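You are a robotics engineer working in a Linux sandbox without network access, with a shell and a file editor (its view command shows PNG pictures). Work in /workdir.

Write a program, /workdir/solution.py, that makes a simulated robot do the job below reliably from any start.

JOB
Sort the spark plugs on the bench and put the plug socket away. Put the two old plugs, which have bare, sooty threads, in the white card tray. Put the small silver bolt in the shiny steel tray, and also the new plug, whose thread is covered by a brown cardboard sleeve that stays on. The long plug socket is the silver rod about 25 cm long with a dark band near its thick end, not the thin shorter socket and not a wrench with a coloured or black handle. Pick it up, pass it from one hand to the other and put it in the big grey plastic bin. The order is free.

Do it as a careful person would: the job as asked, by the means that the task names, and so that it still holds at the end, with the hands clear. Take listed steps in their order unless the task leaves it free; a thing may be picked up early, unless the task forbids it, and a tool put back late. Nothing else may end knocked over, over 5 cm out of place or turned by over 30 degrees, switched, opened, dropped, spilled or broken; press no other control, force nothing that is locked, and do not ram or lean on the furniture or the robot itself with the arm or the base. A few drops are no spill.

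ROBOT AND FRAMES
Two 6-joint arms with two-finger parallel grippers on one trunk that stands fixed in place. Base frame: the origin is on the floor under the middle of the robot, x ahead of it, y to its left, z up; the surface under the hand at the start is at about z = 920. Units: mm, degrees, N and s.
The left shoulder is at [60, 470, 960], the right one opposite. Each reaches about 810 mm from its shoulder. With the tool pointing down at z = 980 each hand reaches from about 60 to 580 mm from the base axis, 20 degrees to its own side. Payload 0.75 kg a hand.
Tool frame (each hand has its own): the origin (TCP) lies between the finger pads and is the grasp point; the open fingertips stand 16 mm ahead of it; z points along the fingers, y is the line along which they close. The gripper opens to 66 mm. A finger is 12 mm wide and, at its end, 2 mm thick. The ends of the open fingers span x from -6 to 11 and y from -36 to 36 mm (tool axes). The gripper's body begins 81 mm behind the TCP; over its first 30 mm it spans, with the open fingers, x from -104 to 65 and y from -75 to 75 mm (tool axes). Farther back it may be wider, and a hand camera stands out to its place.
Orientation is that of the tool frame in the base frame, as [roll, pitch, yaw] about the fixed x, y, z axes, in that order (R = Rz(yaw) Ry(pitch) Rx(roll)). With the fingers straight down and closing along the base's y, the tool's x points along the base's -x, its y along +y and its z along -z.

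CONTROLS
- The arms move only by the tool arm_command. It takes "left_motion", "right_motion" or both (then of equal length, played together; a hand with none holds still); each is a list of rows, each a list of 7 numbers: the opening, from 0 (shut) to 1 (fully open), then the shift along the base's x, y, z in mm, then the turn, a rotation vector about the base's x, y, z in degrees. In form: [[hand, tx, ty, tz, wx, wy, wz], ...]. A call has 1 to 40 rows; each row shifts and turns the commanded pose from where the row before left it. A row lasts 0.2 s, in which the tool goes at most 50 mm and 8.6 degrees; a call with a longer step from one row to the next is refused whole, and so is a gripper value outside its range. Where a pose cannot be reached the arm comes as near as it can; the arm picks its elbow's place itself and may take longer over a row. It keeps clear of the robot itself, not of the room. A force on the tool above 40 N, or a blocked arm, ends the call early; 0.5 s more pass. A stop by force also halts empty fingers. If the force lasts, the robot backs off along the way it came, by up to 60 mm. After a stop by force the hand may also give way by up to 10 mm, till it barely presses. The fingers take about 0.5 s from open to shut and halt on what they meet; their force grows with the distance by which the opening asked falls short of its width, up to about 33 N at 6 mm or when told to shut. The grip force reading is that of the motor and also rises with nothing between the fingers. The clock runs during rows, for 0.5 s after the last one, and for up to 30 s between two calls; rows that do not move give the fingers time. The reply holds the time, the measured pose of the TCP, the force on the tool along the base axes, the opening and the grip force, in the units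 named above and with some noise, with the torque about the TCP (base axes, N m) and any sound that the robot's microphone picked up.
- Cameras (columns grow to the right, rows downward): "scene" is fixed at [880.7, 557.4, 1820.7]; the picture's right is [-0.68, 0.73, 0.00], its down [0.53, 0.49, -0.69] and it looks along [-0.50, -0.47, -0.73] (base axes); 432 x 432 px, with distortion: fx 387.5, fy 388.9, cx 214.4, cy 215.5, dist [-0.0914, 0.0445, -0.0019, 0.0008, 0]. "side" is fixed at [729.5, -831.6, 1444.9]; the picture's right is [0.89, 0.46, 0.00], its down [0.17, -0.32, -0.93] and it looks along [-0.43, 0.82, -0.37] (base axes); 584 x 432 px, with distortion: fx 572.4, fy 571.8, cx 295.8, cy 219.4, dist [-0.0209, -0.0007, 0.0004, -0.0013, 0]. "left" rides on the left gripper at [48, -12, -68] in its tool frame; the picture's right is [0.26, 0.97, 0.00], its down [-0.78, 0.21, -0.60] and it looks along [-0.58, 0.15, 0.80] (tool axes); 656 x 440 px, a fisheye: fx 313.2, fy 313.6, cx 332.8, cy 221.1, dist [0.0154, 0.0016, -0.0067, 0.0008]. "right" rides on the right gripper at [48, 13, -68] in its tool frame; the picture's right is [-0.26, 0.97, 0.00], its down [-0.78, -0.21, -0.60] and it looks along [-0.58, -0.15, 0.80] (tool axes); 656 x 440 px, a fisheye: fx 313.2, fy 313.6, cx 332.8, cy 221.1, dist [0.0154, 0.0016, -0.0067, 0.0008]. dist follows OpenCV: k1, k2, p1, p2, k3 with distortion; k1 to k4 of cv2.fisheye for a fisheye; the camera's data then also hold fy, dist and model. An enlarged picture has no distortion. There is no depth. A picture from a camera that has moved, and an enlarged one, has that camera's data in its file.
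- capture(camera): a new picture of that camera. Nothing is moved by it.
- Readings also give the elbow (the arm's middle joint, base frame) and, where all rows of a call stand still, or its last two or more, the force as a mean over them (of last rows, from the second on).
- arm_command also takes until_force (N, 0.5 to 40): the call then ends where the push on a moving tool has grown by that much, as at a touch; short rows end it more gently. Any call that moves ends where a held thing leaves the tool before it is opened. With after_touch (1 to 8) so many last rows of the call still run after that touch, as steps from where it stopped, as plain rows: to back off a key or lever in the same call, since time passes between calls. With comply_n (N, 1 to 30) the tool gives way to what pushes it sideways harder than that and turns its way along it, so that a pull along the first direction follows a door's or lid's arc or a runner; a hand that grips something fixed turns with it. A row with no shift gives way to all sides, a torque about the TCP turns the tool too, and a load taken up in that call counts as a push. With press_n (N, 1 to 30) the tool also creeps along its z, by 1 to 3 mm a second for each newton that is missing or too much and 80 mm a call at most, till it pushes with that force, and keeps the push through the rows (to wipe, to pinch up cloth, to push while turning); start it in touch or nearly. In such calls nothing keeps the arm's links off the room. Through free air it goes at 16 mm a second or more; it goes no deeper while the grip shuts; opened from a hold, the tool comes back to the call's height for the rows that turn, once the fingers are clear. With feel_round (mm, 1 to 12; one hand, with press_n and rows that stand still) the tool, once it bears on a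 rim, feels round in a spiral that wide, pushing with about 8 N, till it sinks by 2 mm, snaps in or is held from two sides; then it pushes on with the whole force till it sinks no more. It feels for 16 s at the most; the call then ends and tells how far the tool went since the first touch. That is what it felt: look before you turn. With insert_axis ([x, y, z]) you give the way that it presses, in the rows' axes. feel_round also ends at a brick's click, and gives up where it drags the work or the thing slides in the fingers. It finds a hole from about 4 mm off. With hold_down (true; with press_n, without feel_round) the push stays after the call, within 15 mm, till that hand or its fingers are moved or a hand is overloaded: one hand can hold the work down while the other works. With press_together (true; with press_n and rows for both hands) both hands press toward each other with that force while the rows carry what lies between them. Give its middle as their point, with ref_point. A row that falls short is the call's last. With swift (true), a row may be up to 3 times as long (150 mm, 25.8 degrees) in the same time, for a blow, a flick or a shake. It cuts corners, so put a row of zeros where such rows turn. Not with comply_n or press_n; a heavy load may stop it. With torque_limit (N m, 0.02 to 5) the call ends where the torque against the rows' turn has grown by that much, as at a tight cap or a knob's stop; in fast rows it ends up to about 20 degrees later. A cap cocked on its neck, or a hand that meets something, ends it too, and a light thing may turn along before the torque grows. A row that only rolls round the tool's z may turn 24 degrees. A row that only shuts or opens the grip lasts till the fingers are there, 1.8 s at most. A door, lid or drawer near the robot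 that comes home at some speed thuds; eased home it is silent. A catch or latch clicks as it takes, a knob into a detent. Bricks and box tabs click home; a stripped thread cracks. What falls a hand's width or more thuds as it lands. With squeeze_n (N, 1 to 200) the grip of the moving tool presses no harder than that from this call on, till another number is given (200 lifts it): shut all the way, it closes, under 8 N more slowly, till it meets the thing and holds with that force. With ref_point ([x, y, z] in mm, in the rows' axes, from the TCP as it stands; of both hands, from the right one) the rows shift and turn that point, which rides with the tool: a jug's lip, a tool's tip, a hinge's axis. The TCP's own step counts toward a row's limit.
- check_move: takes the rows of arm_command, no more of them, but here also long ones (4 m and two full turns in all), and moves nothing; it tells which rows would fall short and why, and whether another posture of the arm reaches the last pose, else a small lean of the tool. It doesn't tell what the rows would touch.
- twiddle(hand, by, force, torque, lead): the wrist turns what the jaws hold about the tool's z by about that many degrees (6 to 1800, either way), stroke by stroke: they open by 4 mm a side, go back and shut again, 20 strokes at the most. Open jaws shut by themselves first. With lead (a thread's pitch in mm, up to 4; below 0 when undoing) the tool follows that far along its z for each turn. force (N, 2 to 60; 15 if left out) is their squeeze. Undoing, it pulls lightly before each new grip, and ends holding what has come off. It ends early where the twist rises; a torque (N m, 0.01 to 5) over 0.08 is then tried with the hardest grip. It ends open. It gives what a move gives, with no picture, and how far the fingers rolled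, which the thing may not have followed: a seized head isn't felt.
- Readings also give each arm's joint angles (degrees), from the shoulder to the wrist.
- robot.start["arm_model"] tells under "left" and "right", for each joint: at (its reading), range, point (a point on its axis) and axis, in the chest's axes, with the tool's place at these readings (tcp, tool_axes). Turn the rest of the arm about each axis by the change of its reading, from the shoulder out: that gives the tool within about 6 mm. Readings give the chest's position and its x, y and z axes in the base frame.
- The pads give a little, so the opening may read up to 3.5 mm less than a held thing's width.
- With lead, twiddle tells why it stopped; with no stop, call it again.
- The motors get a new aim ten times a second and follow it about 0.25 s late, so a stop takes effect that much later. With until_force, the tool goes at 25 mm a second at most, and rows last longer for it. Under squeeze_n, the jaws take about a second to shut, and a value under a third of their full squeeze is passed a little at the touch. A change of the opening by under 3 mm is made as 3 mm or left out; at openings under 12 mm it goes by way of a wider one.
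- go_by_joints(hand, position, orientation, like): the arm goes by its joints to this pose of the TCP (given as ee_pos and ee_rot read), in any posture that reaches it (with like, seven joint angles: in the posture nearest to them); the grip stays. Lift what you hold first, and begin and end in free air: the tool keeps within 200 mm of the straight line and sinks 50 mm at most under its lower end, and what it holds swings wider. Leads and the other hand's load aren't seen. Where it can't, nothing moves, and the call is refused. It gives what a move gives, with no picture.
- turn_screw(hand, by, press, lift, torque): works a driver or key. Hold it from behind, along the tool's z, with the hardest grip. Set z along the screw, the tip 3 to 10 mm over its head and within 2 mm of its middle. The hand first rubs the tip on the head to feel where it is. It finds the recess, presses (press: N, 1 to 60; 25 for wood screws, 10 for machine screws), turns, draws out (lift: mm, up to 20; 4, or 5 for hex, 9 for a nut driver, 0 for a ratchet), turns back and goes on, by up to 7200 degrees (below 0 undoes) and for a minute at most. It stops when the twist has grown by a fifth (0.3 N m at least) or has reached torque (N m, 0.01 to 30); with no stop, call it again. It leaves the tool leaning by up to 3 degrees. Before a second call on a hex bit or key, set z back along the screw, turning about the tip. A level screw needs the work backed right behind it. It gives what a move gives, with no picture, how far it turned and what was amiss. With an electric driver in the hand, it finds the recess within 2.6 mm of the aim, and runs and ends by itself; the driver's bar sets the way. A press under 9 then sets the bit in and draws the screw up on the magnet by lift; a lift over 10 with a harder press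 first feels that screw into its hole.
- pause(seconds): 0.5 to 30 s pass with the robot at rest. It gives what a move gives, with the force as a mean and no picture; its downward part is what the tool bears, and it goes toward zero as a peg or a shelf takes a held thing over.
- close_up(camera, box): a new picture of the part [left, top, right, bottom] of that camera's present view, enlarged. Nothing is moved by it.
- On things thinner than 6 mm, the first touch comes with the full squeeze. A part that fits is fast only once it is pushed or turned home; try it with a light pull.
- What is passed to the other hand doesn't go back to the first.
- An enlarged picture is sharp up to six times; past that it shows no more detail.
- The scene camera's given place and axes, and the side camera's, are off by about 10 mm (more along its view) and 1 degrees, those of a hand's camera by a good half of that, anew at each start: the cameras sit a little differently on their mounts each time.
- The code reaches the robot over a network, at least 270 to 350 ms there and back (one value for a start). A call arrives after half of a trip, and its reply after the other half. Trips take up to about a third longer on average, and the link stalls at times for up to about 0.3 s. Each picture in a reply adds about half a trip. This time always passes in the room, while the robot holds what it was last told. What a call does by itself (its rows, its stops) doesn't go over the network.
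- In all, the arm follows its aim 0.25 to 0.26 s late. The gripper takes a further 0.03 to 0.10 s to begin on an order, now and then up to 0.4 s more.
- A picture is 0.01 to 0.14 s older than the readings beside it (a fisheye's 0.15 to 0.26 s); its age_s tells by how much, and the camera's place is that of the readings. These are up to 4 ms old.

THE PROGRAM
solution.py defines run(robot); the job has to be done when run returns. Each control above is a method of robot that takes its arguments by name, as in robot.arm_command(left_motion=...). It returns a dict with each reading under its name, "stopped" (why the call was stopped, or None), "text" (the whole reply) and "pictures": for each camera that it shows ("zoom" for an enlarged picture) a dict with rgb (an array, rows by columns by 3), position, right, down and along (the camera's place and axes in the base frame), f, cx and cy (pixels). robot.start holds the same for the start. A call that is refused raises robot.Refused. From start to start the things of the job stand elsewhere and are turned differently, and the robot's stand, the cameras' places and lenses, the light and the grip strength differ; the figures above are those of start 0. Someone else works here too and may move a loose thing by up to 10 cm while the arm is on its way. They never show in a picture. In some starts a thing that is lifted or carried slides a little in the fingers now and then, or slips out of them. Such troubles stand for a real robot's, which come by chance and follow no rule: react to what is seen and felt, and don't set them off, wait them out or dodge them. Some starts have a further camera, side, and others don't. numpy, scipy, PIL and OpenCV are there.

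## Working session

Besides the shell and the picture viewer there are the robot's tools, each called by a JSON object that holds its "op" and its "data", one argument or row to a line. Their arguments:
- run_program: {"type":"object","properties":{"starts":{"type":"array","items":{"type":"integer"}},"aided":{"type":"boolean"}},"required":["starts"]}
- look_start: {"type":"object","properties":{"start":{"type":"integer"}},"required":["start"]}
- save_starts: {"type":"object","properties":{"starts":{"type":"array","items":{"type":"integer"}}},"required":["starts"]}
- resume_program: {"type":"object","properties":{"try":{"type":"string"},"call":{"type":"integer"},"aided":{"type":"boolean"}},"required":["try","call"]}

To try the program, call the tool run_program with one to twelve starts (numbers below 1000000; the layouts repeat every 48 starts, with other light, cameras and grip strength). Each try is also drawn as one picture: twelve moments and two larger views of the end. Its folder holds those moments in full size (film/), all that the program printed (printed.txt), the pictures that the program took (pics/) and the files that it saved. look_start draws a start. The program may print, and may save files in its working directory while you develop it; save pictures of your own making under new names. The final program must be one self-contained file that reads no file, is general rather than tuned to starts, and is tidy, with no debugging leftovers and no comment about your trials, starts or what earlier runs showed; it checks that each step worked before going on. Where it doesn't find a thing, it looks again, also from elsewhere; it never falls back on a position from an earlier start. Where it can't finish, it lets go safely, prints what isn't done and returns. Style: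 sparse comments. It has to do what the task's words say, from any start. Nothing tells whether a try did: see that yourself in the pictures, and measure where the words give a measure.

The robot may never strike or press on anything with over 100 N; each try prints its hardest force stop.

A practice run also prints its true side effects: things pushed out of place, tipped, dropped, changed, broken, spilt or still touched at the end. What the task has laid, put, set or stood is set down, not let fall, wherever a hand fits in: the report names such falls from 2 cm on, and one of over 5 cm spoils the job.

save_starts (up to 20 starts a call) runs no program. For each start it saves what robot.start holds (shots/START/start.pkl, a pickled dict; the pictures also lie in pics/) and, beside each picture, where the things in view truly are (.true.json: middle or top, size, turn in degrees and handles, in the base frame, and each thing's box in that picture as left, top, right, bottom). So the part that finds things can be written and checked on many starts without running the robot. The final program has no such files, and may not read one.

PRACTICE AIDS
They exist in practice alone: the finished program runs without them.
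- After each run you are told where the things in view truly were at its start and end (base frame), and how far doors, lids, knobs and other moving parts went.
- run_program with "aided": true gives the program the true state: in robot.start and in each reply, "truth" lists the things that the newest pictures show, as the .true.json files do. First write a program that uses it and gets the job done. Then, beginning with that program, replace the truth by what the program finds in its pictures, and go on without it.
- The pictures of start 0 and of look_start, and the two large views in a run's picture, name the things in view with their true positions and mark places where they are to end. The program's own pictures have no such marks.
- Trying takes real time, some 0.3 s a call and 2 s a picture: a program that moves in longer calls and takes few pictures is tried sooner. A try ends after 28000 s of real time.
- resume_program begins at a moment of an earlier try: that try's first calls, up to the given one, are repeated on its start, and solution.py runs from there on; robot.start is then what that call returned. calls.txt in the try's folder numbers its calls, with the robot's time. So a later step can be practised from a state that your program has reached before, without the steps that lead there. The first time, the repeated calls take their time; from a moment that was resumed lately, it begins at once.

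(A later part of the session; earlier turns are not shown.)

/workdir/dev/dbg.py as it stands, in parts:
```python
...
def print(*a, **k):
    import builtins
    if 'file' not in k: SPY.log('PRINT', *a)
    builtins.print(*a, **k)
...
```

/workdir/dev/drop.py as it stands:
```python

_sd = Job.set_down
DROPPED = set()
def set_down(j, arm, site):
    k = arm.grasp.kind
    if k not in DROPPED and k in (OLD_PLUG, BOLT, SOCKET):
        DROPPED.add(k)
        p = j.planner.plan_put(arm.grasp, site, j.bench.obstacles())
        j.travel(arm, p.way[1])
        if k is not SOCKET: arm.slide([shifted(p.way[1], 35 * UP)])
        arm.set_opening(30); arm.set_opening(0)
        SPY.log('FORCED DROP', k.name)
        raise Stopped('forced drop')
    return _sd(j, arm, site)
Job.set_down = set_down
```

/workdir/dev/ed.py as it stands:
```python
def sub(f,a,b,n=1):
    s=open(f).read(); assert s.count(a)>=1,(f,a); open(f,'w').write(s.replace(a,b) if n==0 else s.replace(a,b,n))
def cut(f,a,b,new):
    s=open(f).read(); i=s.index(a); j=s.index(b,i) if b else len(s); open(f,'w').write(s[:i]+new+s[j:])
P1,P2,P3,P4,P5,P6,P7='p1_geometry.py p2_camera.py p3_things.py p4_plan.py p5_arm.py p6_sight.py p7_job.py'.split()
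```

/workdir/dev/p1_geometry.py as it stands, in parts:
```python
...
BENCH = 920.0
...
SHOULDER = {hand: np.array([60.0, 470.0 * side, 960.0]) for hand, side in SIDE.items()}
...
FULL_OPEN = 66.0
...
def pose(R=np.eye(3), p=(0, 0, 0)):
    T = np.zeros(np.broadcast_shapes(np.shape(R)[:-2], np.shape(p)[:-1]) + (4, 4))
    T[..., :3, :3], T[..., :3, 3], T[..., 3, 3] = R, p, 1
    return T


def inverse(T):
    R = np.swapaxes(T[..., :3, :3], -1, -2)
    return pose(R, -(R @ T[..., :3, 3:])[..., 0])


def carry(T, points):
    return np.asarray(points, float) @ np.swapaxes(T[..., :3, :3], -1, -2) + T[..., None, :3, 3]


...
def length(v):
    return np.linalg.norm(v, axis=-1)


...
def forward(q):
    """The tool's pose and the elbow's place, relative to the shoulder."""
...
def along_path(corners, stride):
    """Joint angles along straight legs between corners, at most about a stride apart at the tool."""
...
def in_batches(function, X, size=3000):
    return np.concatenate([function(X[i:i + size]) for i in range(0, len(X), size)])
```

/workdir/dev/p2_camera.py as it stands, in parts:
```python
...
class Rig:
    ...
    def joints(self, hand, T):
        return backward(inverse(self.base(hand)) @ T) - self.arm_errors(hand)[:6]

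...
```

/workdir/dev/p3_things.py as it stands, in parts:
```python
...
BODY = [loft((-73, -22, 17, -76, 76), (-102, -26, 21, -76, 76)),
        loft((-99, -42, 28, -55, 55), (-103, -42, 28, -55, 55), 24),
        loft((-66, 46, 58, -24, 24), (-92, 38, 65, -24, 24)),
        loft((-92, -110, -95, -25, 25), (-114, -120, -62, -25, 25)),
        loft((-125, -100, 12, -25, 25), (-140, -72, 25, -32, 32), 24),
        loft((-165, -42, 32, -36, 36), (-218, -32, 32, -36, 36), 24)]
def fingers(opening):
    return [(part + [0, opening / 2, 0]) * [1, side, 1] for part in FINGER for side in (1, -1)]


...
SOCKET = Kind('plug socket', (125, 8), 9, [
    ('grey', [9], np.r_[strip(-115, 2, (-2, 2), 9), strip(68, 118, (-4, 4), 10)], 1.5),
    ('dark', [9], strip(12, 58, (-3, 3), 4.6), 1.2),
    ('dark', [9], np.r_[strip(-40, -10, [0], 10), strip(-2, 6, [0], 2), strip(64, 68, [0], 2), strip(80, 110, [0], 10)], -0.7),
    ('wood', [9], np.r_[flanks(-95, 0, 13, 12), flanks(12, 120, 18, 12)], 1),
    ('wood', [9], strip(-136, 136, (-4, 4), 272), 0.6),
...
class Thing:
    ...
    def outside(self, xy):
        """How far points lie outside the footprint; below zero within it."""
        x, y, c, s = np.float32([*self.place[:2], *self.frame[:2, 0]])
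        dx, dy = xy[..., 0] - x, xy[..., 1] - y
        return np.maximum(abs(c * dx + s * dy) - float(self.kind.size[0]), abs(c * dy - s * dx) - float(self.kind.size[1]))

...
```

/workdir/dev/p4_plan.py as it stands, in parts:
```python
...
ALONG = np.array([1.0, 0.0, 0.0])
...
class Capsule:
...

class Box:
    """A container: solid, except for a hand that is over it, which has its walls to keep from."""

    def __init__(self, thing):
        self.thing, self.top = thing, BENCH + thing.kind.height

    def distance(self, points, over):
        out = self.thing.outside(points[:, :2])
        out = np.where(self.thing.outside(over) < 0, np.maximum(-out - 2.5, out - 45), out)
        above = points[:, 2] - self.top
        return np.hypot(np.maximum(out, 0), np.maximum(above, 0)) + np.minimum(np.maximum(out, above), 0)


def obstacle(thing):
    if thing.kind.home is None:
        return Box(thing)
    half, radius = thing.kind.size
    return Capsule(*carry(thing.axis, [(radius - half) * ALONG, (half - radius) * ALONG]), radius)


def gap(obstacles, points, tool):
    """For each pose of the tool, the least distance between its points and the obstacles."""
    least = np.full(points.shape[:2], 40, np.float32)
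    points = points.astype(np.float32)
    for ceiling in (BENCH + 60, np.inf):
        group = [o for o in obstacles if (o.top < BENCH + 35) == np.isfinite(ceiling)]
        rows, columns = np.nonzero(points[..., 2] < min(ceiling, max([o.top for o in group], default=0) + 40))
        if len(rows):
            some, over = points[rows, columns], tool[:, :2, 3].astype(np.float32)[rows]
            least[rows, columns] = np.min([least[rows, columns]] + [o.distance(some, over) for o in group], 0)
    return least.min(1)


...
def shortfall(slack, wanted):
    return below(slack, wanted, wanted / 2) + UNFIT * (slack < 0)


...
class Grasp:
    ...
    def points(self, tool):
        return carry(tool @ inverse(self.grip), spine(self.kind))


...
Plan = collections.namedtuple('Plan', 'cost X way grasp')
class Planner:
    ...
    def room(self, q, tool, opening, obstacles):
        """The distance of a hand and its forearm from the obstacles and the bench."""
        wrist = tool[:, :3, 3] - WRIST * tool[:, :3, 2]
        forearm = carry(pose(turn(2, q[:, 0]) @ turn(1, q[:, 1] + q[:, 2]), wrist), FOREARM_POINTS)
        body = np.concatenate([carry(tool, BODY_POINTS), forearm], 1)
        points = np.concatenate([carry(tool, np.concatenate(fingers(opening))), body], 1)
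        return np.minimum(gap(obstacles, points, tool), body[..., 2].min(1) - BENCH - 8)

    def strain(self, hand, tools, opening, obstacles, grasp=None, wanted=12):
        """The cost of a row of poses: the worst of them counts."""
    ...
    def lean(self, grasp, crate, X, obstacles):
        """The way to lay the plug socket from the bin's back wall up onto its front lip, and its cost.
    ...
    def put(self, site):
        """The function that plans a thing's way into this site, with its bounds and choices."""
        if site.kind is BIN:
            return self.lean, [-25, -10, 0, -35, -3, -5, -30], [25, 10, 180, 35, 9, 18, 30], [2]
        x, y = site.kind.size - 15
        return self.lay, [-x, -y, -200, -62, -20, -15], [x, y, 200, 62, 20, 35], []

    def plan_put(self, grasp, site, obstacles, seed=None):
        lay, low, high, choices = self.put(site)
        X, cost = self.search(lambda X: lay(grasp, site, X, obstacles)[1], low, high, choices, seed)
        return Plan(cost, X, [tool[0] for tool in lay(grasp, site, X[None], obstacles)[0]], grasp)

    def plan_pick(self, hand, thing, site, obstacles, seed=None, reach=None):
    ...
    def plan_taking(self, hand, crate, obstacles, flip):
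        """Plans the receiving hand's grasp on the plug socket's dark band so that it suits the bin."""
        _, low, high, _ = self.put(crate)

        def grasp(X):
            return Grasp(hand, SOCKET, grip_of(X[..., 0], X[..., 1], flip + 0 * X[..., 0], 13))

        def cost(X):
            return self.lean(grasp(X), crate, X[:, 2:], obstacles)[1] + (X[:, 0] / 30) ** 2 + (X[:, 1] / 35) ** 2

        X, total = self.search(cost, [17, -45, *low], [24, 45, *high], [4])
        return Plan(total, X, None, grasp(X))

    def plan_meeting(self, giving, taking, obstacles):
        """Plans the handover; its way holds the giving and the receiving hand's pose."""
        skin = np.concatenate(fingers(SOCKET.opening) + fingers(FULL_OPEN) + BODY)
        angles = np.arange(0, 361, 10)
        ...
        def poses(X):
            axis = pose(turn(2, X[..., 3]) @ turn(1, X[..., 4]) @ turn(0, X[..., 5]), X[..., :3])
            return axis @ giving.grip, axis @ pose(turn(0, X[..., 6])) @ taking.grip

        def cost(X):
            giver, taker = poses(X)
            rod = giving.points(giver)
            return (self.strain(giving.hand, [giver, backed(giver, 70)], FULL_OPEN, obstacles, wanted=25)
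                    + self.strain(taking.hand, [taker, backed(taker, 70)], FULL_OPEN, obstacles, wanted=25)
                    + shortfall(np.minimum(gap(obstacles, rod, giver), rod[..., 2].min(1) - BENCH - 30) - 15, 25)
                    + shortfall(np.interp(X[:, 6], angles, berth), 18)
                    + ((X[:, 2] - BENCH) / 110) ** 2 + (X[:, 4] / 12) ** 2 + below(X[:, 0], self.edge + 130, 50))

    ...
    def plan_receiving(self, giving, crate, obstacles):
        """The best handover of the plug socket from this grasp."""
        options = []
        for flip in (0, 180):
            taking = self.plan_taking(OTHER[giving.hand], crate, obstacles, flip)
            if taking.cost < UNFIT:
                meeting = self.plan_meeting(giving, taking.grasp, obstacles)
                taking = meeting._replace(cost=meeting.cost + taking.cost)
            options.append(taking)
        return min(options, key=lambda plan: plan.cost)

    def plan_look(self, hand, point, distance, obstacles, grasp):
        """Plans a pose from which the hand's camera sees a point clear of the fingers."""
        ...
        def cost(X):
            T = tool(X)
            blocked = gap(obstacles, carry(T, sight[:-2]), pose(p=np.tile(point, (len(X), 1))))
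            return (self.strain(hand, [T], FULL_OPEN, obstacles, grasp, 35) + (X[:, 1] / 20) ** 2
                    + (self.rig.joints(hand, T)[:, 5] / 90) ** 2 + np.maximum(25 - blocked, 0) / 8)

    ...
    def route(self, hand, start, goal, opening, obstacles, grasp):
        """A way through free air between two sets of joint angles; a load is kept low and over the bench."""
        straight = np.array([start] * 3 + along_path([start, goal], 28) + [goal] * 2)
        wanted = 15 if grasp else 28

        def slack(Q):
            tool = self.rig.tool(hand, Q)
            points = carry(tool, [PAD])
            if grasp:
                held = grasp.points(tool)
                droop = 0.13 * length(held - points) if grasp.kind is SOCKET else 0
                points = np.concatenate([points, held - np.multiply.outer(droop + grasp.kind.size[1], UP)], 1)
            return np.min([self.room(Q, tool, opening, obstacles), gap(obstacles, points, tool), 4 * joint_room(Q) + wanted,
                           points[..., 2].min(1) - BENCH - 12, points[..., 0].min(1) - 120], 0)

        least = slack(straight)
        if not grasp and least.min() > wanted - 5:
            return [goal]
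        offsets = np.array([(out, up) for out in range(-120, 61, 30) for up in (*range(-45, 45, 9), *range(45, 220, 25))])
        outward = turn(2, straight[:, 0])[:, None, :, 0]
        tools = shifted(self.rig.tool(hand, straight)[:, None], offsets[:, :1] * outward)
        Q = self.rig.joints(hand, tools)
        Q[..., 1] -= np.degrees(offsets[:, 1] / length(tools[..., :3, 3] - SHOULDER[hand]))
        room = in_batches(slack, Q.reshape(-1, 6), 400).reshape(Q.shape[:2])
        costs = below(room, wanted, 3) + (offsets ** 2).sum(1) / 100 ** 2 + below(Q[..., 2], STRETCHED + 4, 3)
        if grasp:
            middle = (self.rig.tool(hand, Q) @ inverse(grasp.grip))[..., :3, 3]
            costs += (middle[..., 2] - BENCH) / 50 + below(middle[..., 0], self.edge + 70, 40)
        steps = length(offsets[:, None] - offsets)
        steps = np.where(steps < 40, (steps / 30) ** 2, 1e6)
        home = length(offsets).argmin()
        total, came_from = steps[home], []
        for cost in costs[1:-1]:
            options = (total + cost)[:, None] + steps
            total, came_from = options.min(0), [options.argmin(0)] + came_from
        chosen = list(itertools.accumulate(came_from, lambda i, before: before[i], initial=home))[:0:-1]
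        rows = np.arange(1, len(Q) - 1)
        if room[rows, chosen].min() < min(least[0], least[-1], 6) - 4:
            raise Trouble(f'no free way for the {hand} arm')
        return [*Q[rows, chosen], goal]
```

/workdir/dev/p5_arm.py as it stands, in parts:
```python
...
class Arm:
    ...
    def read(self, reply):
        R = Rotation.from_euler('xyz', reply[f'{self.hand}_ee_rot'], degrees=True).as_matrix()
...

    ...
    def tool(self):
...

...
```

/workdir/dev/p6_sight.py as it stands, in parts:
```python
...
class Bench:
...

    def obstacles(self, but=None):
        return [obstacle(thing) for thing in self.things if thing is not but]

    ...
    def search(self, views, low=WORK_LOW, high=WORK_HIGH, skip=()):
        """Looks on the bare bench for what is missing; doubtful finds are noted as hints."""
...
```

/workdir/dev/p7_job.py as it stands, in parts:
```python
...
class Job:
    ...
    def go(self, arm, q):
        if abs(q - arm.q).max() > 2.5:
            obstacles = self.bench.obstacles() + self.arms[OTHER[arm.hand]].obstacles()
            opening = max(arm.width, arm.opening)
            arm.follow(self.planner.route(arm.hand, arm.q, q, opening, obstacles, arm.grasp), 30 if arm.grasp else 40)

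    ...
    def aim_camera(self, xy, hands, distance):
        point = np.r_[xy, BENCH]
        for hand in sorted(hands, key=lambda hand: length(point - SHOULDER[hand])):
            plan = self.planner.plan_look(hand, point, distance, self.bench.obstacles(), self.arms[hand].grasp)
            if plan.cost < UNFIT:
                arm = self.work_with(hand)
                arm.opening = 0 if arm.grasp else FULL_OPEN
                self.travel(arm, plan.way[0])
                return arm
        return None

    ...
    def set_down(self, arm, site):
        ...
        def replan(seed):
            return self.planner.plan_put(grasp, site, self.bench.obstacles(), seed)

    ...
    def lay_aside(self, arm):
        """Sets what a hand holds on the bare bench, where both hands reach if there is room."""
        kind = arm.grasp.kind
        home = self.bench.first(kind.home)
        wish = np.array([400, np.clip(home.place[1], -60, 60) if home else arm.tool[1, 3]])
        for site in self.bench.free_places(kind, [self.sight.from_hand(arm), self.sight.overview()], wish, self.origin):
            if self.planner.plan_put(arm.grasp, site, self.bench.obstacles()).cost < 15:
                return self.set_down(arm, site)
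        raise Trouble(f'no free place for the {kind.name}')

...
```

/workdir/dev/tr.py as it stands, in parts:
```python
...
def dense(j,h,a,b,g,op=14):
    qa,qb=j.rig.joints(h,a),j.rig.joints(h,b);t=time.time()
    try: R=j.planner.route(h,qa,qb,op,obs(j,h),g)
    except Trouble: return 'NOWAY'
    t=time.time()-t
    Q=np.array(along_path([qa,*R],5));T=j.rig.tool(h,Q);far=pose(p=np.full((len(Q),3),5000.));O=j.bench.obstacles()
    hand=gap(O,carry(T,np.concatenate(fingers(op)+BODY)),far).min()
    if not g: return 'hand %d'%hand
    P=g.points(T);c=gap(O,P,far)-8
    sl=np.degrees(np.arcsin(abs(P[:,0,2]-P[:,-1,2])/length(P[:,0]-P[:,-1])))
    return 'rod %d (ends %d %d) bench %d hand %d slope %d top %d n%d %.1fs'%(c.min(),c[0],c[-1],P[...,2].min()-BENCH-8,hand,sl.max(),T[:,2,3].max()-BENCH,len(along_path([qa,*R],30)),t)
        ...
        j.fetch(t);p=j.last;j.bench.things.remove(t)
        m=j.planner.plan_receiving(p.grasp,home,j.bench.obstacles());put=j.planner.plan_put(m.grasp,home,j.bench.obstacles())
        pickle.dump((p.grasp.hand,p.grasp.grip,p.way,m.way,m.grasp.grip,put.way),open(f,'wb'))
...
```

```bash
cd /workdir/dev; cat > e.py <<'EOF'
exec(open('ed.py').read())
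cut(P4,'class Box:','def gap(','''class Box:
    """A container. An open one lets in a hand that is over it; a shut one is solid, and given a berth by its height."""

    def __init__(self, thing, shut):
        self.thing, self.shut, self.top = thing, shut, BENCH + thing.kind.height

    def distance(self, points, over):
        out = self.thing.outside(points[:, :2])
        if not self.shut:
            out = np.where(self.thing.outside(over) < 0, np.maximum(-out - 2.5, out - 45), out)
        above = points[:, 2] - self.top
        distance = np.hypot(np.maximum(out, 0), np.maximum(above, 0)) + np.minimum(np.maximum(out, above), 0)
        return distance - 0.09 * self.shut * self.thing.kind.height


def obstacle(thing, shut):
    if thing.kind.home is None:
        return Box(thing, shut)
    half, radius = thing.kind.size
    return Capsule(*carry(thing.axis, [(radius - half) * ALONG, (half - radius) * ALONG]), radius)


''')
sub(P6,'''    def obstacles(self, but=None):
        return [obstacle(thing) for thing in self.things if thing is not but]''','''    def obstacles(self, but=None, shut=False):
        return [obstacle(thing, shut) for thing in self.things if thing is not but]''')
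sub(P7,'obstacles = self.bench.obstacles() + self.arms','obstacles = self.bench.obstacles(shut=True) + self.arms')
sub(P4,"straight = np.array([start] * 3 + along_path([start, goal], 28) + [goal] * 2)","straight = np.array([start] * 5 + along_path([start, goal], 28) + [goal] * 4)")
sub(P4,'''        room = in_batches(slack, Q.reshape(-1, 6), 400).reshape(Q.shape[:2])
''','''        room, halfway = (in_batches(slack, q.reshape(-1, 6), 400).reshape(q.shape[:2]) for q in (Q, (Q[1:] + Q[:-1]) / 2))
        room[1:-1] = np.min([room[1:-1], halfway[1:], halfway[:-1]], 0)
''')
sub(P4,'''        return [*Q[rows, chosen], goal]''','''        way = np.array([start, *Q[rows, chosen], goal])
        return list(way[1:-1][length(np.diff(way, axis=0))[:-1] > 0.01]) + [goal]''')
EOF
python3 e.py; export OMP_NUM_THREADS=1 OPENBLAS_NUM_THREADS=1
(python3 tr.py $(seq 0 19) > /tmp/a.txt 2>&1 &) ; timeout 560 python3 tr.py $(seq 20 39) > /tmp/b.txt 2>&1; sleep 5; cat /tmp/a.txt /tmp/b.txt | sed 's/(ends[^)]*)//g'
```

```text
0 give rod 32  bench 30 hand 15 slope 30 top 143 n32 0.7s | hand 26 | take rod 32  bench 93 hand 27 slope 4 top 198 n32 0.9s
1 give rod 32  bench 30 hand 20 slope 29 top 141 n35 0.7s | hand 25 | take rod 32  bench 91 hand 27 slope 5 top 219 n34 0.9s
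2 give rod 32  bench 30 hand 40 slope 42 top 167 n31 0.8s | hand 40 | take rod 32  bench 104 hand 24 slope 2 top 189 n21 0.7s
3 give rod 32  bench 30 hand 20 slope 25 top 138 n26 0.7s | hand 40 | take rod 32  bench 88 hand 26 slope 25 top 222 n33 1.0s
4 give rod 32  bench 30 hand 28 slope 22 top 177 n34 1.0s | hand 40 | take rod 32  bench 147 hand 28 slope 35 top 263 n41 0.7s
5 give rod 32  bench 30 hand 22 slope 30 top 141 n29 0.7s | hand 31 | take NOWAY
6 give rod 31  bench 30 hand 24 slope 30 top 143 n29 0.7s | hand 38 | take rod 32  bench 85 hand 24 slope 5 top 194 n27 0.8s
7 give rod 32  bench 30 hand 40 slope 47 top 177 n32 0.8s | hand 40 | take rod 29  bench 46 hand 25 slope 32 top 245 n45 1.1s
8 give rod 24  bench 30 hand 18 slope 20 top 125 n19 0.6s | hand 35 | take rod 32  bench 66 hand 26 slope 69 top 268 n64 1.5s
9 give rod 32  bench 30 hand 17 slope 30 top 145 n30 0.7s | hand 40 | take rod 20  bench 58 hand 27 slope 67 top 306 n58 1.0s
10 give rod 27  bench 30 hand 18 slope 22 top 127 n28 0.8s | hand 40 | take rod 18  bench 78 hand 22 slope 63 top 292 n66 1.0s
11 give rod 25  bench 30 hand 23 slope 25 top 148 n41 0.9s | hand 40 | take rod 23  bench 95 hand 15 slope 13 top 240 n31 0.7s
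12 give rod 32  bench 30 hand 40 slope 39 top 161 n28 0.6s | hand 40 | take rod 29  bench 89 hand 25 slope 41 top 228 n37 0.8s
13 give rod 32  bench 30 hand 18 slope 25 top 136 n30 0.6s | hand 27 | take rod 32  bench 86 hand 27 slope 16 top 221 n29 0.8s
14 give rod 30  bench 30 hand 24 slope 22 top 154 n35 0.9s | hand 40 | take rod 24  bench 96 hand 16 slope 16 top 235 n36 0.8s
15 give rod 20  bench 30 hand 17 slope 27 top 139 n27 0.8s | hand 26 | take rod 17  bench 47 hand 30 slope 66 top 295 n53 1.2s
16 give rod 26  bench 29 hand 21 slope 20 top 125 n25 0.7s | hand 40 | take NOWAY
17 give rod 32  bench 30 hand 22 slope 26 top 138 n24 0.7s | hand 32 | take rod 25  bench 48 hand 25 slope 70 top 269 n63 1.6s
18 give rod 23  bench 30 hand 20 slope 27 top 160 n42 0.9s | hand 40 | take rod 30  bench 120 hand 25 slope 24 top 206 n32 0.9s
19 give rod 32  bench 29 hand 22 slope 39 top 164 n28 0.7s | hand 30 | take rod 30  bench 41 hand 22 slope 66 top 190 n31 0.9s
20 give rod 32  bench 30 hand 34 slope 46 top 172 n29 0.8s | hand 40 | take rod 32  bench 69 hand 27 slope 9 top 195 n26 0.7s
21 give rod 32  bench 30 hand 18 slope 30 top 147 n28 0.8s | hand 40 | take rod 32  bench 92 hand 27 slope 36 top 234 n52 1.3s
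22 give rod 20  bench 30 hand 18 slope 24 top 134 n26 0.8s | hand 40 | take rod 32  bench 53 hand 26 slope 70 top 273 n72 1.5s
23 give rod 32  bench 30 hand 20 slope 23 top 126 n32 0.8s | hand 27 | take rod 32  bench 71 hand 26 slope 24 top 191 n35 0.9s
24 give rod 25  bench 30 hand 27 slope 39 top 163 n27 0.7s | hand 26 | take rod 22  bench 85 hand 15 slope 10 top 198 n18 0.5s
25 give rod 24  bench 30 hand 38 slope 24 top 190 n38 1.1s | hand 40 | take rod 32  bench 160 hand 9 slope 3 top 214 n14 0.5s
26 give rod 32  bench 30 hand 40 slope 27 top 144 n37 0.9s | hand 40 | take rod 32  bench 105 hand 25 slope 8 top 194 n15 0.5s
27 give rod 32  bench 29 hand 17 slope 29 top 140 n26 0.7s | hand 28 | take rod 26  bench 61 hand 26 slope 83 top 304 n48 1.1s
28 give rod 18  bench 30 hand 31 slope 26 top 137 n28 0.7s | hand 40 | take rod 25  bench 88 hand 27 slope 6 top 194 n22 0.8s
29 give rod 32  bench 30 hand 36 slope 44 top 175 n31 0.8s | hand 40 | take rod 32  bench 108 hand 23 slope 59 top 317 n47 1.5s
30 give rod 28  bench 29 hand 40 slope 88 top 168 n34 1.2s | hand 40 | take rod 27  bench 42 hand 17 slope 35 top 188 n37 1.0s
31 give rod 32  bench 29 hand 21 slope 20 top 119 n23 0.6s | hand 34 | take rod 24  bench 73 hand 24 slope 76 top 300 n50 1.2s
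32 give rod 32  bench 30 hand 20 slope 30 top 142 n28 0.7s | hand 28 | take rod 19  bench 70 hand 23 slope 87 top 312 n53 1.1s
33 give rod 32  bench 30 hand 16 slope 23 top 125 n33 0.7s | hand 32 | take rod 21  bench 59 hand 28 slope 56 top 297 n57 1.1s
34 give rod 27  bench 30 hand 38 slope 27 top 197 n34 0.8s | hand 40 | take rod 32  bench 160 hand -6 slope 19 top 231 n28 0.8s
35 give rod 32  bench 29 hand 20 slope 19 top 119 n21 0.7s | hand 39 | take rod 32  bench 67 hand 27 slope 75 top 214 n41 1.1s
36 give rod 28  bench 30 hand 33 slope 68 top 149 n48 1.2s | hand 40 | take rod 32  bench 103 hand 27 slope 8 top 197 n16 0.6s
37 give rod 32  bench 30 hand 31 slope 38 top 158 n31 0.8s | hand 40 | take rod 27  bench 50 hand 25 slope 59 top 234 n31 1.1s
38 give rod 32  bench 30 hand 18 slope 37 top 159 n31 0.8s | hand 40 | take rod 32  bench 111 hand 25 slope 57 top 316 n46 1.1s
39 give rod 28  bench 30 hand 40 slope 28 top 142 n43 1.0s | hand 40 | take rod 32  bench 104 hand 26 slope 5 top 194 n16 0.6s
```

```bash
cd /workdir/dev; cat > e.py <<'EOF'
exec(open('ed.py').read())
sub(P4,'*range(45, 220, 25))','*range(45, 280, 25))')
sub(P4,'''    def plan_put(self, grasp, site, obstacles, seed=None):
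        lay, low, high, choices = self.put(site)
        X, cost = self.search(lambda X: lay(grasp, site, X, obstacles)[1], low, high, choices, seed)
        return Plan(cost, X, [tool[0] for tool in lay(grasp, site, X[None], obstacles)[0]], grasp)
''','''    def swing(self, grasp, A, B):
        """The cost of the plug socket's tilting on the way between two poses."""
        a, b = self.rig.joints(grasp.hand, A), self.rig.joints(grasp.hand, B)
        rises = [(forward(a + share * (b - a))[0] @ inverse(grasp.grip))[..., 2, 0] for share in (0.2, 0.4, 0.6, 0.8)]
        return (np.abs(rises).max(0) / 0.45) ** 2

    def plan_put(self, grasp, site, obstacles, start, seed=None):
        lay, low, high, choices = self.put(site)

        def cost(X):
            way, total = lay(grasp, site, X, obstacles)
            return total + (self.swing(grasp, start, way[1]) if grasp.kind is SOCKET else 0)

        X, total = self.search(cost, low, high, choices, seed)
        return Plan(total, X, [tool[0] for tool in lay(grasp, site, X[None], obstacles)[0]], grasp)
''')
sub(P4,'''        return Plan(total, X, None, grasp(X))

    def plan_meeting(self, giving, taking, obstacles):
        """Plans the handover; its way holds the giving and the receiving hand's pose."""
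''','''        return Plan(total, X, [tool[0] for tool in self.lean(grasp(X), crate, X[None, 2:], obstacles)[0]], grasp(X))

    def plan_meeting(self, giving, taking, obstacles, onward):
        """Plans the handover; its way holds the giving and the receiving hand's pose."""
''')
sub(P4,'''                    + shortfall(np.interp(X[:, 6], angles, berth), 18)
''','''                    + shortfall(np.interp(X[:, 6], angles, berth), 18) + self.swing(taking, taker, onward)
''')
sub(P4,'self.plan_meeting(giving, taking.grasp, obstacles)','self.plan_meeting(giving, taking.grasp, obstacles, taking.way[1])')
sub(P7,'self.planner.plan_put(grasp, site, self.bench.obstacles(), seed)','self.planner.plan_put(grasp, site, self.bench.obstacles(), arm.tool, seed)')
sub(P7,'self.planner.plan_put(arm.grasp, site, self.bench.obstacles()).cost','self.planner.plan_put(arm.grasp, site, self.bench.obstacles(), arm.tool).cost')
sub('tr.py','j.planner.plan_put(m.grasp,home,j.bench.obstacles())','j.planner.plan_put(m.grasp,home,j.bench.obstacles(),m.way[1]);print("[%.1f %.1f %.1f]"%(p.cost-m.cost,m.cost,put.cost),end=" ")')
sub('drop.py','j.bench.obstacles())','j.bench.obstacles(), arm.tool)')
EOF
python3 e.py; export OMP_NUM_THREADS=1 OPENBLAS_NUM_THREADS=1; mkdir -p /tmp/oldplans; mv /tmp/rodplan*.pkl /tmp/oldplans
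(python3 tr.py $(seq 0 19) > /tmp/a.txt 2>&1 &) ; timeout 560 python3 tr.py $(seq 20 39) > /tmp/b.txt 2>&1; sleep 15; cat /tmp/a.txt /tmp/b.txt | sed 's/(ends[^)]*)//g; s/ [0-9.]*s\( \|$\)/ /g'
```

```text
[1.9 3.8 1.3] 0 give rod 32  bench 30 hand 21 slope 32 top 149 n28 | hand 32 | take rod 32  bench 86 hand 25 slope 5 top 205 n32 
[3.7 3.4 0.7] 1 give rod 32  bench 30 hand 21 slope 27 top 139 n30 | hand 27 | take rod 32  bench 89 hand 24 slope 4 top 201 n32 
[2.3 3.4 0.3] 2 give rod 32  bench 30 hand 40 slope 41 top 169 n31 | hand 40 | take rod 32  bench 108 hand 26 slope 4 top 189 n20 
[1.9 3.2 0.6] 3 give rod 32  bench 30 hand 31 slope 48 top 181 n31 | hand 40 | take rod 30  bench 92 hand 26 slope 2 top 189 n15 
[1.8 7.6 4.4] 4 give rod 32  bench 30 hand 40 slope 22 top 166 n36 | hand 40 | take rod 32  bench 153 hand 25 slope 29 top 257 n34 
[2.6 3.8 0.5] 5 give rod 19  bench 30 hand 20 slope 23 top 167 n39 | hand 40 | take rod 32  bench 144 hand 20 slope 10 top 232 n23 
[2.7 5.0 3.0] 6 give rod 31  bench 30 hand 24 slope 30 top 143 n29 | hand 38 | take rod 32  bench 85 hand 24 slope 5 top 194 n27 
[0.1 6.6 2.4] 7 give rod 32  bench 30 hand 40 slope 45 top 170 n29 | hand 40 | take rod 29  bench 49 hand 25 slope 25 top 245 n45 
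[2.0 5.9 1.5] 8 give rod 24  bench 30 hand 18 slope 18 top 134 n25 | hand 40 | take rod 32  bench 96 hand 28 slope 16 top 224 n33 
[1.4 6.0 1.7] 9 give rod 32  bench 30 hand 19 slope 32 top 147 n28 | hand 27 | take rod 32  bench 93 hand 24 slope 29 top 238 n50 
[1.8 8.8 3.7] 10 give rod 27  bench 30 hand 31 slope 21 top 211 n30 | hand 40 | take rod 32  bench 160 hand 21 slope 3 top 221 n17 
[4.2 7.8 5.4] 11 give rod 25  bench 30 hand 23 slope 30 top 153 n40 | hand 35 | take rod 23  bench 91 hand 15 slope 17 top 227 n38 
[2.4 3.6 0.8] 12 give rod 32  bench 30 hand 40 slope 47 top 174 n30 | hand 40 | take rod 25  bench 82 hand 27 slope 23 top 222 n29 
[2.0 6.2 2.8] 13 give rod 32  bench 30 hand 20 slope 26 top 144 n27 | hand 40 | take rod 32  bench 83 hand 26 slope 13 top 215 n27 
[1.6 9.0 5.1] 14 give rod 30  bench 30 hand 40 slope 19 top 185 n36 | hand 40 | take rod 32  bench 147 hand 26 slope 30 top 255 n40 
[1.2 4.1 0.6] 15 give rod 20  bench 30 hand 18 slope 24 top 163 n41 | hand 40 | take rod 32  bench 137 hand 25 slope 12 top 196 n24 
[1.5 2.5 0.4] 16 give rod 26  bench 29 hand 30 slope 61 top 202 n40 | hand 40 | take rod 32  bench 68 hand 28 slope 18 top 220 n32 
[1.0 6.1 1.7] 17 give rod 32  bench 30 hand 21 slope 42 top 170 n28 | hand 26 | take rod 32  bench 67 hand 27 slope 10 top 222 n33 
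[1.7 4.2 0.8] 18 give rod 27  bench 30 hand 19 slope 25 top 164 n40 | hand 40 | take rod 30  bench 130 hand 26 slope 20 top 210 n34 
[2.0 3.8 2.0] 19 give rod 30  bench 29 hand 35 slope 31 top 154 n39 | hand 40 | take rod 32  bench 59 hand 20 slope 15 top 222 n29 
[2.3 3.6 0.4] 20 give rod 32  bench 30 hand 34 slope 44 top 175 n32 | hand 40 | take rod 32  bench 70 hand 25 slope 11 top 189 n31 
[2.1 3.2 0.3] 21 give rod 32  bench 30 hand 40 slope 45 top 171 n30 | hand 40 | take rod 32  bench 67 hand 28 slope 9 top 190 n30 
[4.1 6.4 2.3] 22 give rod 20  bench 30 hand 16 slope 21 top 122 n23 | hand 30 | take rod 32  bench 86 hand 28 slope 10 top 205 n31 
[1.6 3.3 0.9] 23 give rod 32  bench 30 hand 16 slope 25 top 135 n31 | hand 27 | take rod 32  bench 84 hand 27 slope 19 top 192 n35 
[2.7 10.0 7.3] 24 give rod 25  bench 30 hand 27 slope 39 top 163 n27 | hand 26 | take rod 22  bench 85 hand 15 slope 10 top 198 n18 
[1.6 8.8 4.5] 25 give rod 23  bench 30 hand 30 slope 24 top 188 n35 | hand 40 | take rod 32  bench 159 hand 10 slope 4 top 217 n14 
[2.2 8.6 5.0] 26 give rod 26  bench 30 hand 40 slope 28 top 143 n34 | hand 40 | take rod 32  bench 102 hand 27 slope 7 top 193 n15 
[1.6 3.4 0.3] 27 give rod 32  bench 29 hand 40 slope 54 top 189 n36 | hand 40 | take rod 32  bench 88 hand 26 slope 12 top 201 n26 
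[1.8 3.6 1.3] 28 give rod 18  bench 30 hand 31 slope 26 top 137 n28 | hand 40 | take rod 25  bench 88 hand 27 slope 5 top 194 n23 
[2.0 6.8 2.8] 29 give rod 30  bench 30 hand 40 slope 25 top 168 n41 | hand 40 | take rod 32  bench 149 hand 26 slope 2 top 189 n16 
[2.5 5.3 0.4] 30 give rod 31  bench 29 hand 29 slope 20 top 124 n34 | hand 40 | take rod 32  bench 56 hand 18 slope 11 top 187 n33 
[1.4 4.0 0.6] 31 give rod 32  bench 29 hand 40 slope 50 top 180 n34 | hand 40 | take rod 32  bench 90 hand 27 slope 25 top 233 n22 
[2.9 4.6 0.4] 32 give rod 26  bench 30 hand 32 slope 54 top 189 n36 | hand 40 | take rod 32  bench 147 hand -2 slope 16 top 229 n20 
[2.0 5.5 3.5] 33 give rod 32  bench 30 hand 22 slope 26 top 138 n27 | hand 28 | take rod 20  bench 57 hand 24 slope 51 top 286 n57 
[1.0 5.7 0.6] 34 give rod 32  bench 30 hand 21 slope 36 top 153 n32 | hand 40 | take rod 27  bench 130 hand 26 slope 14 top 193 n43 
[1.8 3.1 0.3] 35 give rod 32  bench 29 hand 40 slope 38 top 161 n31 | hand 40 | take rod 32  bench 61 hand 25 slope 11 top 189 n31 
[1.6 6.7 4.0] 36 give rod 28  bench 30 hand 33 slope 69 top 149 n49 | hand 40 | take rod 32  bench 105 hand 27 slope 7 top 200 n16 
[0.3 6.9 2.9] 37 give rod 26  bench 30 hand 40 slope 27 top 145 n40 | hand 40 | take rod 32  bench 109 hand 26 slope 8 top 197 n18 
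[1.1 7.5 3.8] 38 give rod 32  bench 30 hand 25 slope 25 top 159 n39 | hand 40 | take rod 32  bench 144 hand 21 slope 3 top 192 n13 
[1.9 9.1 5.6] 39 give rod 28  bench 30 hand 40 slope 28 top 142 n43 | hand 40 | take rod 32  bench 104 hand 26 slope 5 top 194 n16 
```

```bash
cd /workdir/dev; cat > e.py <<'EOF'
exec(open('ed.py').read())
sub(P4,'def __init__(self, thing, shut):','def __init__(self, thing, shut=False):')
sub(P4,'''def obstacle(thing, shut):
    if thing.kind.home is None:
        return Box(thing, shut)''','''def all_shut(obstacles):
    return [Box(o.thing, True) if isinstance(o, Box) else o for o in obstacles]


def obstacle(thing):
    if thing.kind.home is None:
        return Box(thing)''')
sub(P6,'''    def obstacles(self, but=None, shut=False):
        return [obstacle(thing, shut) for''','''    def obstacles(self, but=None):
        return [obstacle(thing) for''')
sub(P7,'self.bench.obstacles(shut=True)','self.bench.obstacles()')
sub(P4,'''        wanted = 15 if grasp else 28
''','''        wanted, obstacles = 15 if grasp else 28, all_shut(obstacles)
''')
sub(P4,'self.plan_meeting(giving, taking.grasp, obstacles, taking.way[1])','self.plan_meeting(giving, taking.grasp, all_shut(obstacles), taking.way[1])')
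sub('tr.py','''    hand=gap(O,carry(T,np.concatenate(fingers(op)+BODY)),far).min()''','''    hh=gap(O,carry(T,np.concatenate(fingers(op)+BODY)),far);hand=hh.min()
    if hand<15: print('<hand ends %d %d at %d/%d>'%(hh[0],hh[-1],hh.argmin(),len(hh)),end=' ')''')
EOF
python3 e.py; export OMP_NUM_THREADS=1 OPENBLAS_NUM_THREADS=1; python3 tr.py 32 25 11; rm /tmp/rodplan{32,25,11,38,10,5}.pkl;  python3 tr.py 32 25 11 38 10 5
```

```text
<hand ends -2 29 at 0/65> 32 give rod 26 (ends 32 32) bench 30 hand 32 slope 54 top 189 n36 1.1s | hand 40 | take rod 32 (ends 32 32) bench 147 hand -2 slope 16 top 229 n20 0.7s
<hand ends 10 27 at 0/35> 25 give rod 23 (ends 24 32) bench 30 hand 30 slope 24 top 188 n35 1.0s | hand 40 | take rod 32 (ends 32 32) bench 159 hand 10 slope 4 top 217 n14 0.6s
11 give rod 25 (ends 25 32) bench 30 hand 23 slope 30 top 153 n40 1.2s | hand 35 | take rod 23 (ends 32 23) bench 91 hand 15 slope 17 top 227 n38 1.0s
[1.8 5.9 0.6] 32 give rod 32 (ends 32 32) bench 30 hand 40 slope 45 top 202 n32 0.9s | hand 40 | take rod 32 (ends 32 32) bench 158 hand 24 slope 18 top 210 n17 0.7s
[1.8 9.3 4.6] 25 give rod 24 (ends 24 32) bench 30 hand 19 slope 29 top 162 n35 1.0s | hand 40 | take rod 32 (ends 32 32) bench 109 hand 27 slope 6 top 192 n28 0.8s
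[3.4 8.0 5.3] 11 give rod 25 (ends 25 32) bench 30 hand 23 slope 30 top 154 n41 1.0s | hand 26 | take rod 23 (ends 32 23) bench 92 hand 15 slope 16 top 223 n36 0.8s
[1.6 7.9 3.3] 38 give rod 32 (ends 32 32) bench 30 hand 31 slope 24 top 195 n44 0.9s | hand 40 | take rod 32 (ends 32 32) bench 161 hand 26 slope 1 top 193 n11 0.5s
[1.8 9.2 3.7] 10 give rod 27 (ends 27 32) bench 30 hand 26 slope 20 top 233 n25 1.0s | hand 40 | take rod 32 (ends 32 32) bench 160 hand 27 slope 5 top 229 n19 0.8s
[2.1 5.1 0.5] 5 give rod 32 (ends 32 32) bench 30 hand 40 slope 44 top 171 n31 0.8s | hand 40 | take rod 32 (ends 32 32) bench 72 hand 28 slope 22 top 225 n39 1.1s
```

```bash
cd /workdir/dev; cat > e.py <<'EOF'
exec(open('ed.py').read())
sub(P4,'''self.strain(hand, [T], FULL_OPEN, obstacles, grasp, 35)''','''self.strain(hand, [T], FULL_OPEN, all_shut(obstacles), grasp, 30)''')
sub(P7,'''        for hand in sorted(hands, key=lambda hand: length(point - SHOULDER[hand])):
            plan = self.planner.plan_look(hand, point, distance, self.bench.obstacles(), self.arms[hand].grasp)
''','''        for extra, hand in itertools.product((0, 90), sorted(hands, key=lambda hand: length(point - SHOULDER[hand]))):
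            plan = self.planner.plan_look(hand, point, distance + extra, self.bench.obstacles(), self.arms[hand].grasp)
''')
EOF
python3 e.py; cat vw.py; cat lg.sh; grep -n 'bolt' /workdir/runs/023_start21/log.txt | cut -c1-220 | head -50
```

```text
exec(open('lib.py').read())
KINDS={k.name:k for k in WANTED}
NAMES={OLD_PLUG:['old number 1 spark plug','old number 2 spark plug'],NEW_PLUG:['new spark plug'],BOLT:['coil bolt'],SOCKET:['long spark plug socket'],WHITE_TRAY:['white card tray'],STEEL_TRAY:['steel parts tray'],BIN:['parts bin']}
YAW={OLD_PLUG:90,NEW_PLUG:87,BOLT:90,SOCKET:90,WHITE_TRAY:0,STEEL_TRAY:0,BIN:-90}
def lv(path):
    d=pickle.load(open(glob.glob(path)[0] if '*' in path else path,'rb'));p=d['pic'];p['rgb']=cv2.imdecode(p['rgb'],1)
    seen=cv2.imdecode(d['seen'],0);p['covered']=seen>0;v=View(p,d['eye']);d['view']=v
    b=Bench(np.random.default_rng(0))
    for n,pl,w in d['things']: b.things.append(Thing(KINDS[n],pl))
    for t,(n,pl,w) in zip(b.things,d['things']): t.within=b.first(KINDS[w]) if w else None
    d['bench']=b
    return d
def save(name,ims,cols=2):
    h=max(i.shape[0] for i in ims);w=max(i.shape[1] for i in ims)
    ims=[np.pad(i,((0,h-i.shape[0]),(0,w-i.shape[1]),(0,0))) for i in ims]
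    while len(ims)%cols: ims.append(ims[0]*0)
    cv2.imwrite(name,np.vstack([np.hstack(ims[i:i+cols]) for i in range(0,len(ims),cols)])[...,::-1])
def marked(d):
    v=d['view'];im=v.picture['rgb'].copy();im[v.seen==0]=im[v.seen==0]//2+np.uint8([0,0,60])
    for t in d['bench'].things:
        cv2.polylines(im,[cv2.convexHull(v.pixels(t.hull()).astype(np.int32))],True,(0,255,0),1)
    return im
if __name__=='__main__' and len(sys.argv)>2:
    save('/tmp/v.png',[marked(lv(f'/workdir/runs/{sys.argv[1]}/v{int(n):03d}_*.pkl')) for n in sys.argv[2:]])
#!/bin/bash
# lg.sh run from to
awk -v a=${2:-0} -v b=${3:-9999} '{n=substr($1,2)+0; if ($1 ~ /^#/ && (n<a || n>b)) next; print}' /workdir/runs/$1/log.txt | grep -v "fit_mount\|grip .* 66 \|from_hand [a-z]* fit [^h]*$\|route bent${4:+\|$4}" | sed 's/stopped in //; s/ (the readings are from after the stop)//; s/; the commanded pose is now the measured one//; s/the force on the tool passed its limit at/F/; s/\. / /g; s/\.\]/]/g; s/  */ /g; s/\[ /[/g; s/ ([0-9.]*s)$//' | cut -c1-190
8:#25 28s search bin 0.69[2 1] white 0.85[-0 -0] steel 0.92[ 1 -1] plug  0.89[-0 -1] new p 0.82[1 2] old p 0.87[0 2] old p 0.87[0 3] bolt 0.87[-0 1] (11.5s)
31:#55 99s locate bolt[414. 136.  36.] err[-1.  2.] 0.83 shown 1.00 moved 1 
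33:#58 103s locate bolt[415. 137.  32.] err[0. 3.] 0.76 shown 1.00 moved 2 
34:#59 105s approach left bolt cost 0.2 [  -5.   -3.  180.   -0.   -3.   16. -131.    1.    4.   -3.] miss [-0.4 -0.  -2.1] (1.7s)
41:#68 125s FORCED DROP bolt
44:#82 132s search bin 0.69[2 1] white 0.85[-1 2] steel 0.92[-1 1] plug  0.89[-1 1] old p 0.87[-0 3] old p 0.87[-0 4] MISSING bolt 
48:#84 142s search bin 0.69[2 1] white 0.85[-1 2] steel 0.92[-1 3] plug  0.89[-1 1] old p 0.87[-0 3] old p 0.87[-0 4] MISSING bolt 
53:#87 148s search bin 0.69[2 1] white 0.85[-1 2] steel 0.92[-1 3] plug  0.89[-1 1] old p 0.87[-0 3] old p 0.87[-0 4] MISSING bolt 
57:#89 152s search bin 0.69[2 1] white 0.85[-1 2] steel 0.92[-1 3] plug  0.89[-1 1] old p 0.87[-0 3] old p 0.87[-0 4] MISSING bolt 
61:#91 157s search bin 0.69[2 1] white 0.85[-1 2] steel 0.92[-1 3] plug  0.89[-1 1] old p 0.87[-0 3] old p 0.87[-0 4] MISSING bolt 
66:#93 162s search bin 0.69[2 1] white 0.85[-1 2] steel 0.92[-1 3] plug  0.89[-1 1] old p 0.87[0 2] old p 0.87[-0 4] MISSING bolt 
71:#96 170s search bin 0.69[2 1] white 0.85[-1 2] steel 0.92[-1 3] plug  0.89[-1 1] old p 0.87[0 2] old p 0.87[-0 4] MISSING bolt 
76:#99 179s search bin 0.69[2 1] white 0.85[-1 2] steel 0.92[-1 3] plug  0.89[-1 1] old p 0.87[0 2] old p 0.87[-0 4] MISSING bolt 
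81:#102 189s search bin 0.69[2 1] white 0.85[-0 4] steel 0.92[-3 2] plug  0.89[-1 1] old p 0.87[0 2] old p 0.87[-0 4] MISSING bolt 
86:#105 198s search bin 0.69[2 1] white 0.85[-0 4] steel 0.92[-3 2] plug  0.89[-1 1] old p 0.87[0 2] old p 0.87[-0 4] MISSING bolt 
91:#108 207s search bin 0.69[2 1] white 0.85[-1 4] steel 0.92[-3 2] plug  0.89[-1 1] old p 0.87[0 2] old p 0.87[0 1] MISSING bolt 
95:#110 212s search bin 0.69[2 1] white 0.85[-1 4] steel 0.92[-3 3] plug  0.89[-1 1] old p 0.87[0 2] old p 0.87[0 1] MISSING bolt 
100:#112 216s search bin 0.69[2 1] white 0.85[-1 4] steel 0.92[-4 3] plug  0.89[-1 3] old p 0.87[0 2] old p 0.87[0 1] MISSING bolt 
104:#114 219s search bin 0.69[2 1] white 0.85[-1 4] steel 0.92[-4 3] plug  0.89[-4 3] old p 0.87[0 2] old p 0.87[0 1] MISSING bolt 
108:#117 226s search bin 0.69[2 1] white 0.85[-1 4] steel 0.92[-4 3] plug  0.89[-4 3] old p 0.87[0 2] old p 0.87[0 1] MISSING bolt 
113:#120 234s search bin 0.69[2 1] white 0.85[-2 4] steel 0.92[-4 3] plug  0.89[-4 3] old p 0.87[0 2] old p 0.87[0 1] MISSING bolt 
132:#147 264s search bin 0.69[1 0] white 0.85[-1 1] steel 0.92[-2 2] plug  0.89[-2 0] old p 0.87[-1 3] old p 0.86[-1 2] MISSING bolt (2.0s)
136:#149 276s search bin 0.69[1 0] white 0.85[-3 2] steel 0.92[-2 2] plug  0.89[-2 0] old p 0.87[-1 3] old p 0.86[-1 1] MISSING bolt 
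140:#152 285s search bin 0.69[1 0] white 0.85[-3 2] steel 0.92[-2 2] plug  0.89[-2 0] old p 0.87[-1 3] old p 0.86[-1 1] MISSING bolt 
144:#154 288s search bin 0.69[1 0] white 0.85[-3 2] steel 0.92[-2 2] plug  0.89[-2 0] old p 0.87[-1 3] old p 0.86[-1 1] MISSING bolt 
148:#156 294s search bin 0.69[1 0] white 0.85[-3 2] steel 0.92[-2 2] plug  0.89[-2 0] old p 0.87[-1 3] old p 0.86[-1 1] MISSING bolt 
153:#158 298s search bin 0.69[1 0] white 0.85[-2 3] steel 0.92[-2 2] plug  0.89[-2 0] old p 0.87[-1 3] old p 0.86[-0 2] MISSING bolt 
158:#161 306s search bin 0.69[1 0] white 0.85[-2 3] steel 0.92[-1 3] plug  0.89[-2 0] old p 0.87[-1 3] old p 0.86[-0 2] MISSING bolt 
164:#163 311s search bin 0.69[1 0] white 0.85[-2 3] steel 0.92[-1 3] plug  0.89[-2 0] old p 0.87[-1 3] old p 0.86[ 0 -2] MISSING bolt 
169:#166 321s search bin 0.69[1 0] white 0.85[-2 3] steel 0.92[-1 3] plug  0.89[-2 0] old p 0.87[-1 3] old p 0.86[ 0 -2] MISSING bolt 
175:#168 326s search bin 0.69[1 0] white 0.85[-2 3] steel 0.92[-1 3] plug  0.89[-2 0] old p 0.87[-1 3] old p 0.86[ 0 -2] MISSING bolt 
180:#171 334s search bin 0.69[1 0] white 0.85[-2 3] steel 0.92[-3 3] plug  0.89[-2 0] old p 0.87[-1 3] old p 0.86[ 0 -2] MISSING bolt 
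185:#173 339s search bin 0.69[1 0] white 0.85[-3 1] steel 0.92[-2 3] plug  0.89[-2 0] old p 0.87[0 1] old p 0.86[ 0 -2] MISSING bolt 
189:#175 343s search bin 0.69[1 0] white 0.85[-1 4] steel 0.92[-4 1] plug  0.89[-1 1] old p 0.87[0 1] old p 0.86[ 0 -2] MISSING bolt 
193:#177 346s search bin 0.69[1 0] white 0.85[-1 4] steel 0.92[-4 1] plug  0.89[-1 1] old p 0.87[0 1] old p 0.86[ 0 -2] MISSING bolt 
197:#180 353s search bin 0.69[-1 1] white 0.85[-1 4] steel 0.92[-4 1] plug  0.89[-1 1] old p 0.87[0 1] old p 0.86[ 0 -2] MISSING bolt 
203:#183 361s search bin 0.69[-1 1] white 0.85[-1 4] steel 0.92[-4 1] plug  0.89[-1 1] old p 0.87[0 1] old p 0.86[-0 -2] MISSING bolt 
208:#185 365s search bin 0.69[-1 1] white 0.85[-1 4] steel 0.92[-3 2] plug  0.89[-1 1] old p 0.87[0 1] old p 0.86[-0 -2] MISSING bolt 
223:#217 408s search bin 0.69[0 0] white 0.85[-1 1] steel 0.92[-2 2] plug  0.89[-2 -0] old p 0.87[-1 2] MISSING old plug MISSING bolt (2.1s)
227:#219 419s search bin 0.69[0 0] white 0.85[-1 2] steel 0.92[-2 2] plug  0.89[-2 -0] old p 0.87[-1 2] old p 0.84[-0 1] MISSING bolt 
231:#221 423s search bin 0.69[0 0] white 0.85[-1 2] steel 0.92[-2 2] plug  0.89[-2 -0] old p 0.87[-1 2] old p 0.84[-1 2] MISSING bolt 
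235:#223 428s search bin 0.69[0 0] white 0.85[-1 2] steel 0.92[-2 2] plug  0.89[-2 -0] old p 0.87[-1 2] old p 0.84[-1 2] MISSING bolt 
239:#225 431s search bin 0.69[0 0] white 0.85[-1 2] steel 0.92[-2 2] plug  0.89[-2 -0] old p 0.87[-1 2] old p 0.84[-1 2] MISSING bolt 
243:#227 437s search bin 0.69[0 0] white 0.85[-1 2] steel 0.92[-2 2] plug  0.89[-2 -0] old p 0.87[-1 2] old p 0.84[-1 2] MISSING bolt 
248:#230 445s search bin 0.69[0 0] white 0.85[-1 2] steel 0.92[-1 2] plug  0.89[-2 -0] old p 0.87[-1 2] old p 0.84[-1 2] MISSING bolt 
253:#232 450s search bin 0.69[0 0] white 0.85[-1 2] steel 0.92[-1 2] plug  0.89[-2 -0] old p 0.87[-1 2] old p 0.84[-1 2] MISSING bolt 
258:#235 459s search bin 0.69[0 0] white 0.85[-1 2] steel 0.92[-1 2] plug  0.89[-2 -0] old p 0.87[-1 2] old p 0.84[-1 2] MISSING bolt 
264:#237 464s search bin 0.69[0 0] white 0.85[-1 2] steel 0.92[-1 2] plug  0.89[-2 -0] old p 0.87[-1 2] old p 0.84[-1 2] MISSING bolt 
269:#240 472s search bin 0.69[0 0] white 0.85[-2 0] steel 0.92[-1 3] plug  0.89[-2 -0] old p 0.87[-0 1] old p 0.84[-1 2] MISSING bolt 
273:#242 476s search bin 0.69[0 0] white 0.85[-2 3] steel 0.92[-4 1] plug  0.89[-0 -1] old p 0.87[-0 1] old p 0.84[-1 2] MISSING bolt 
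```

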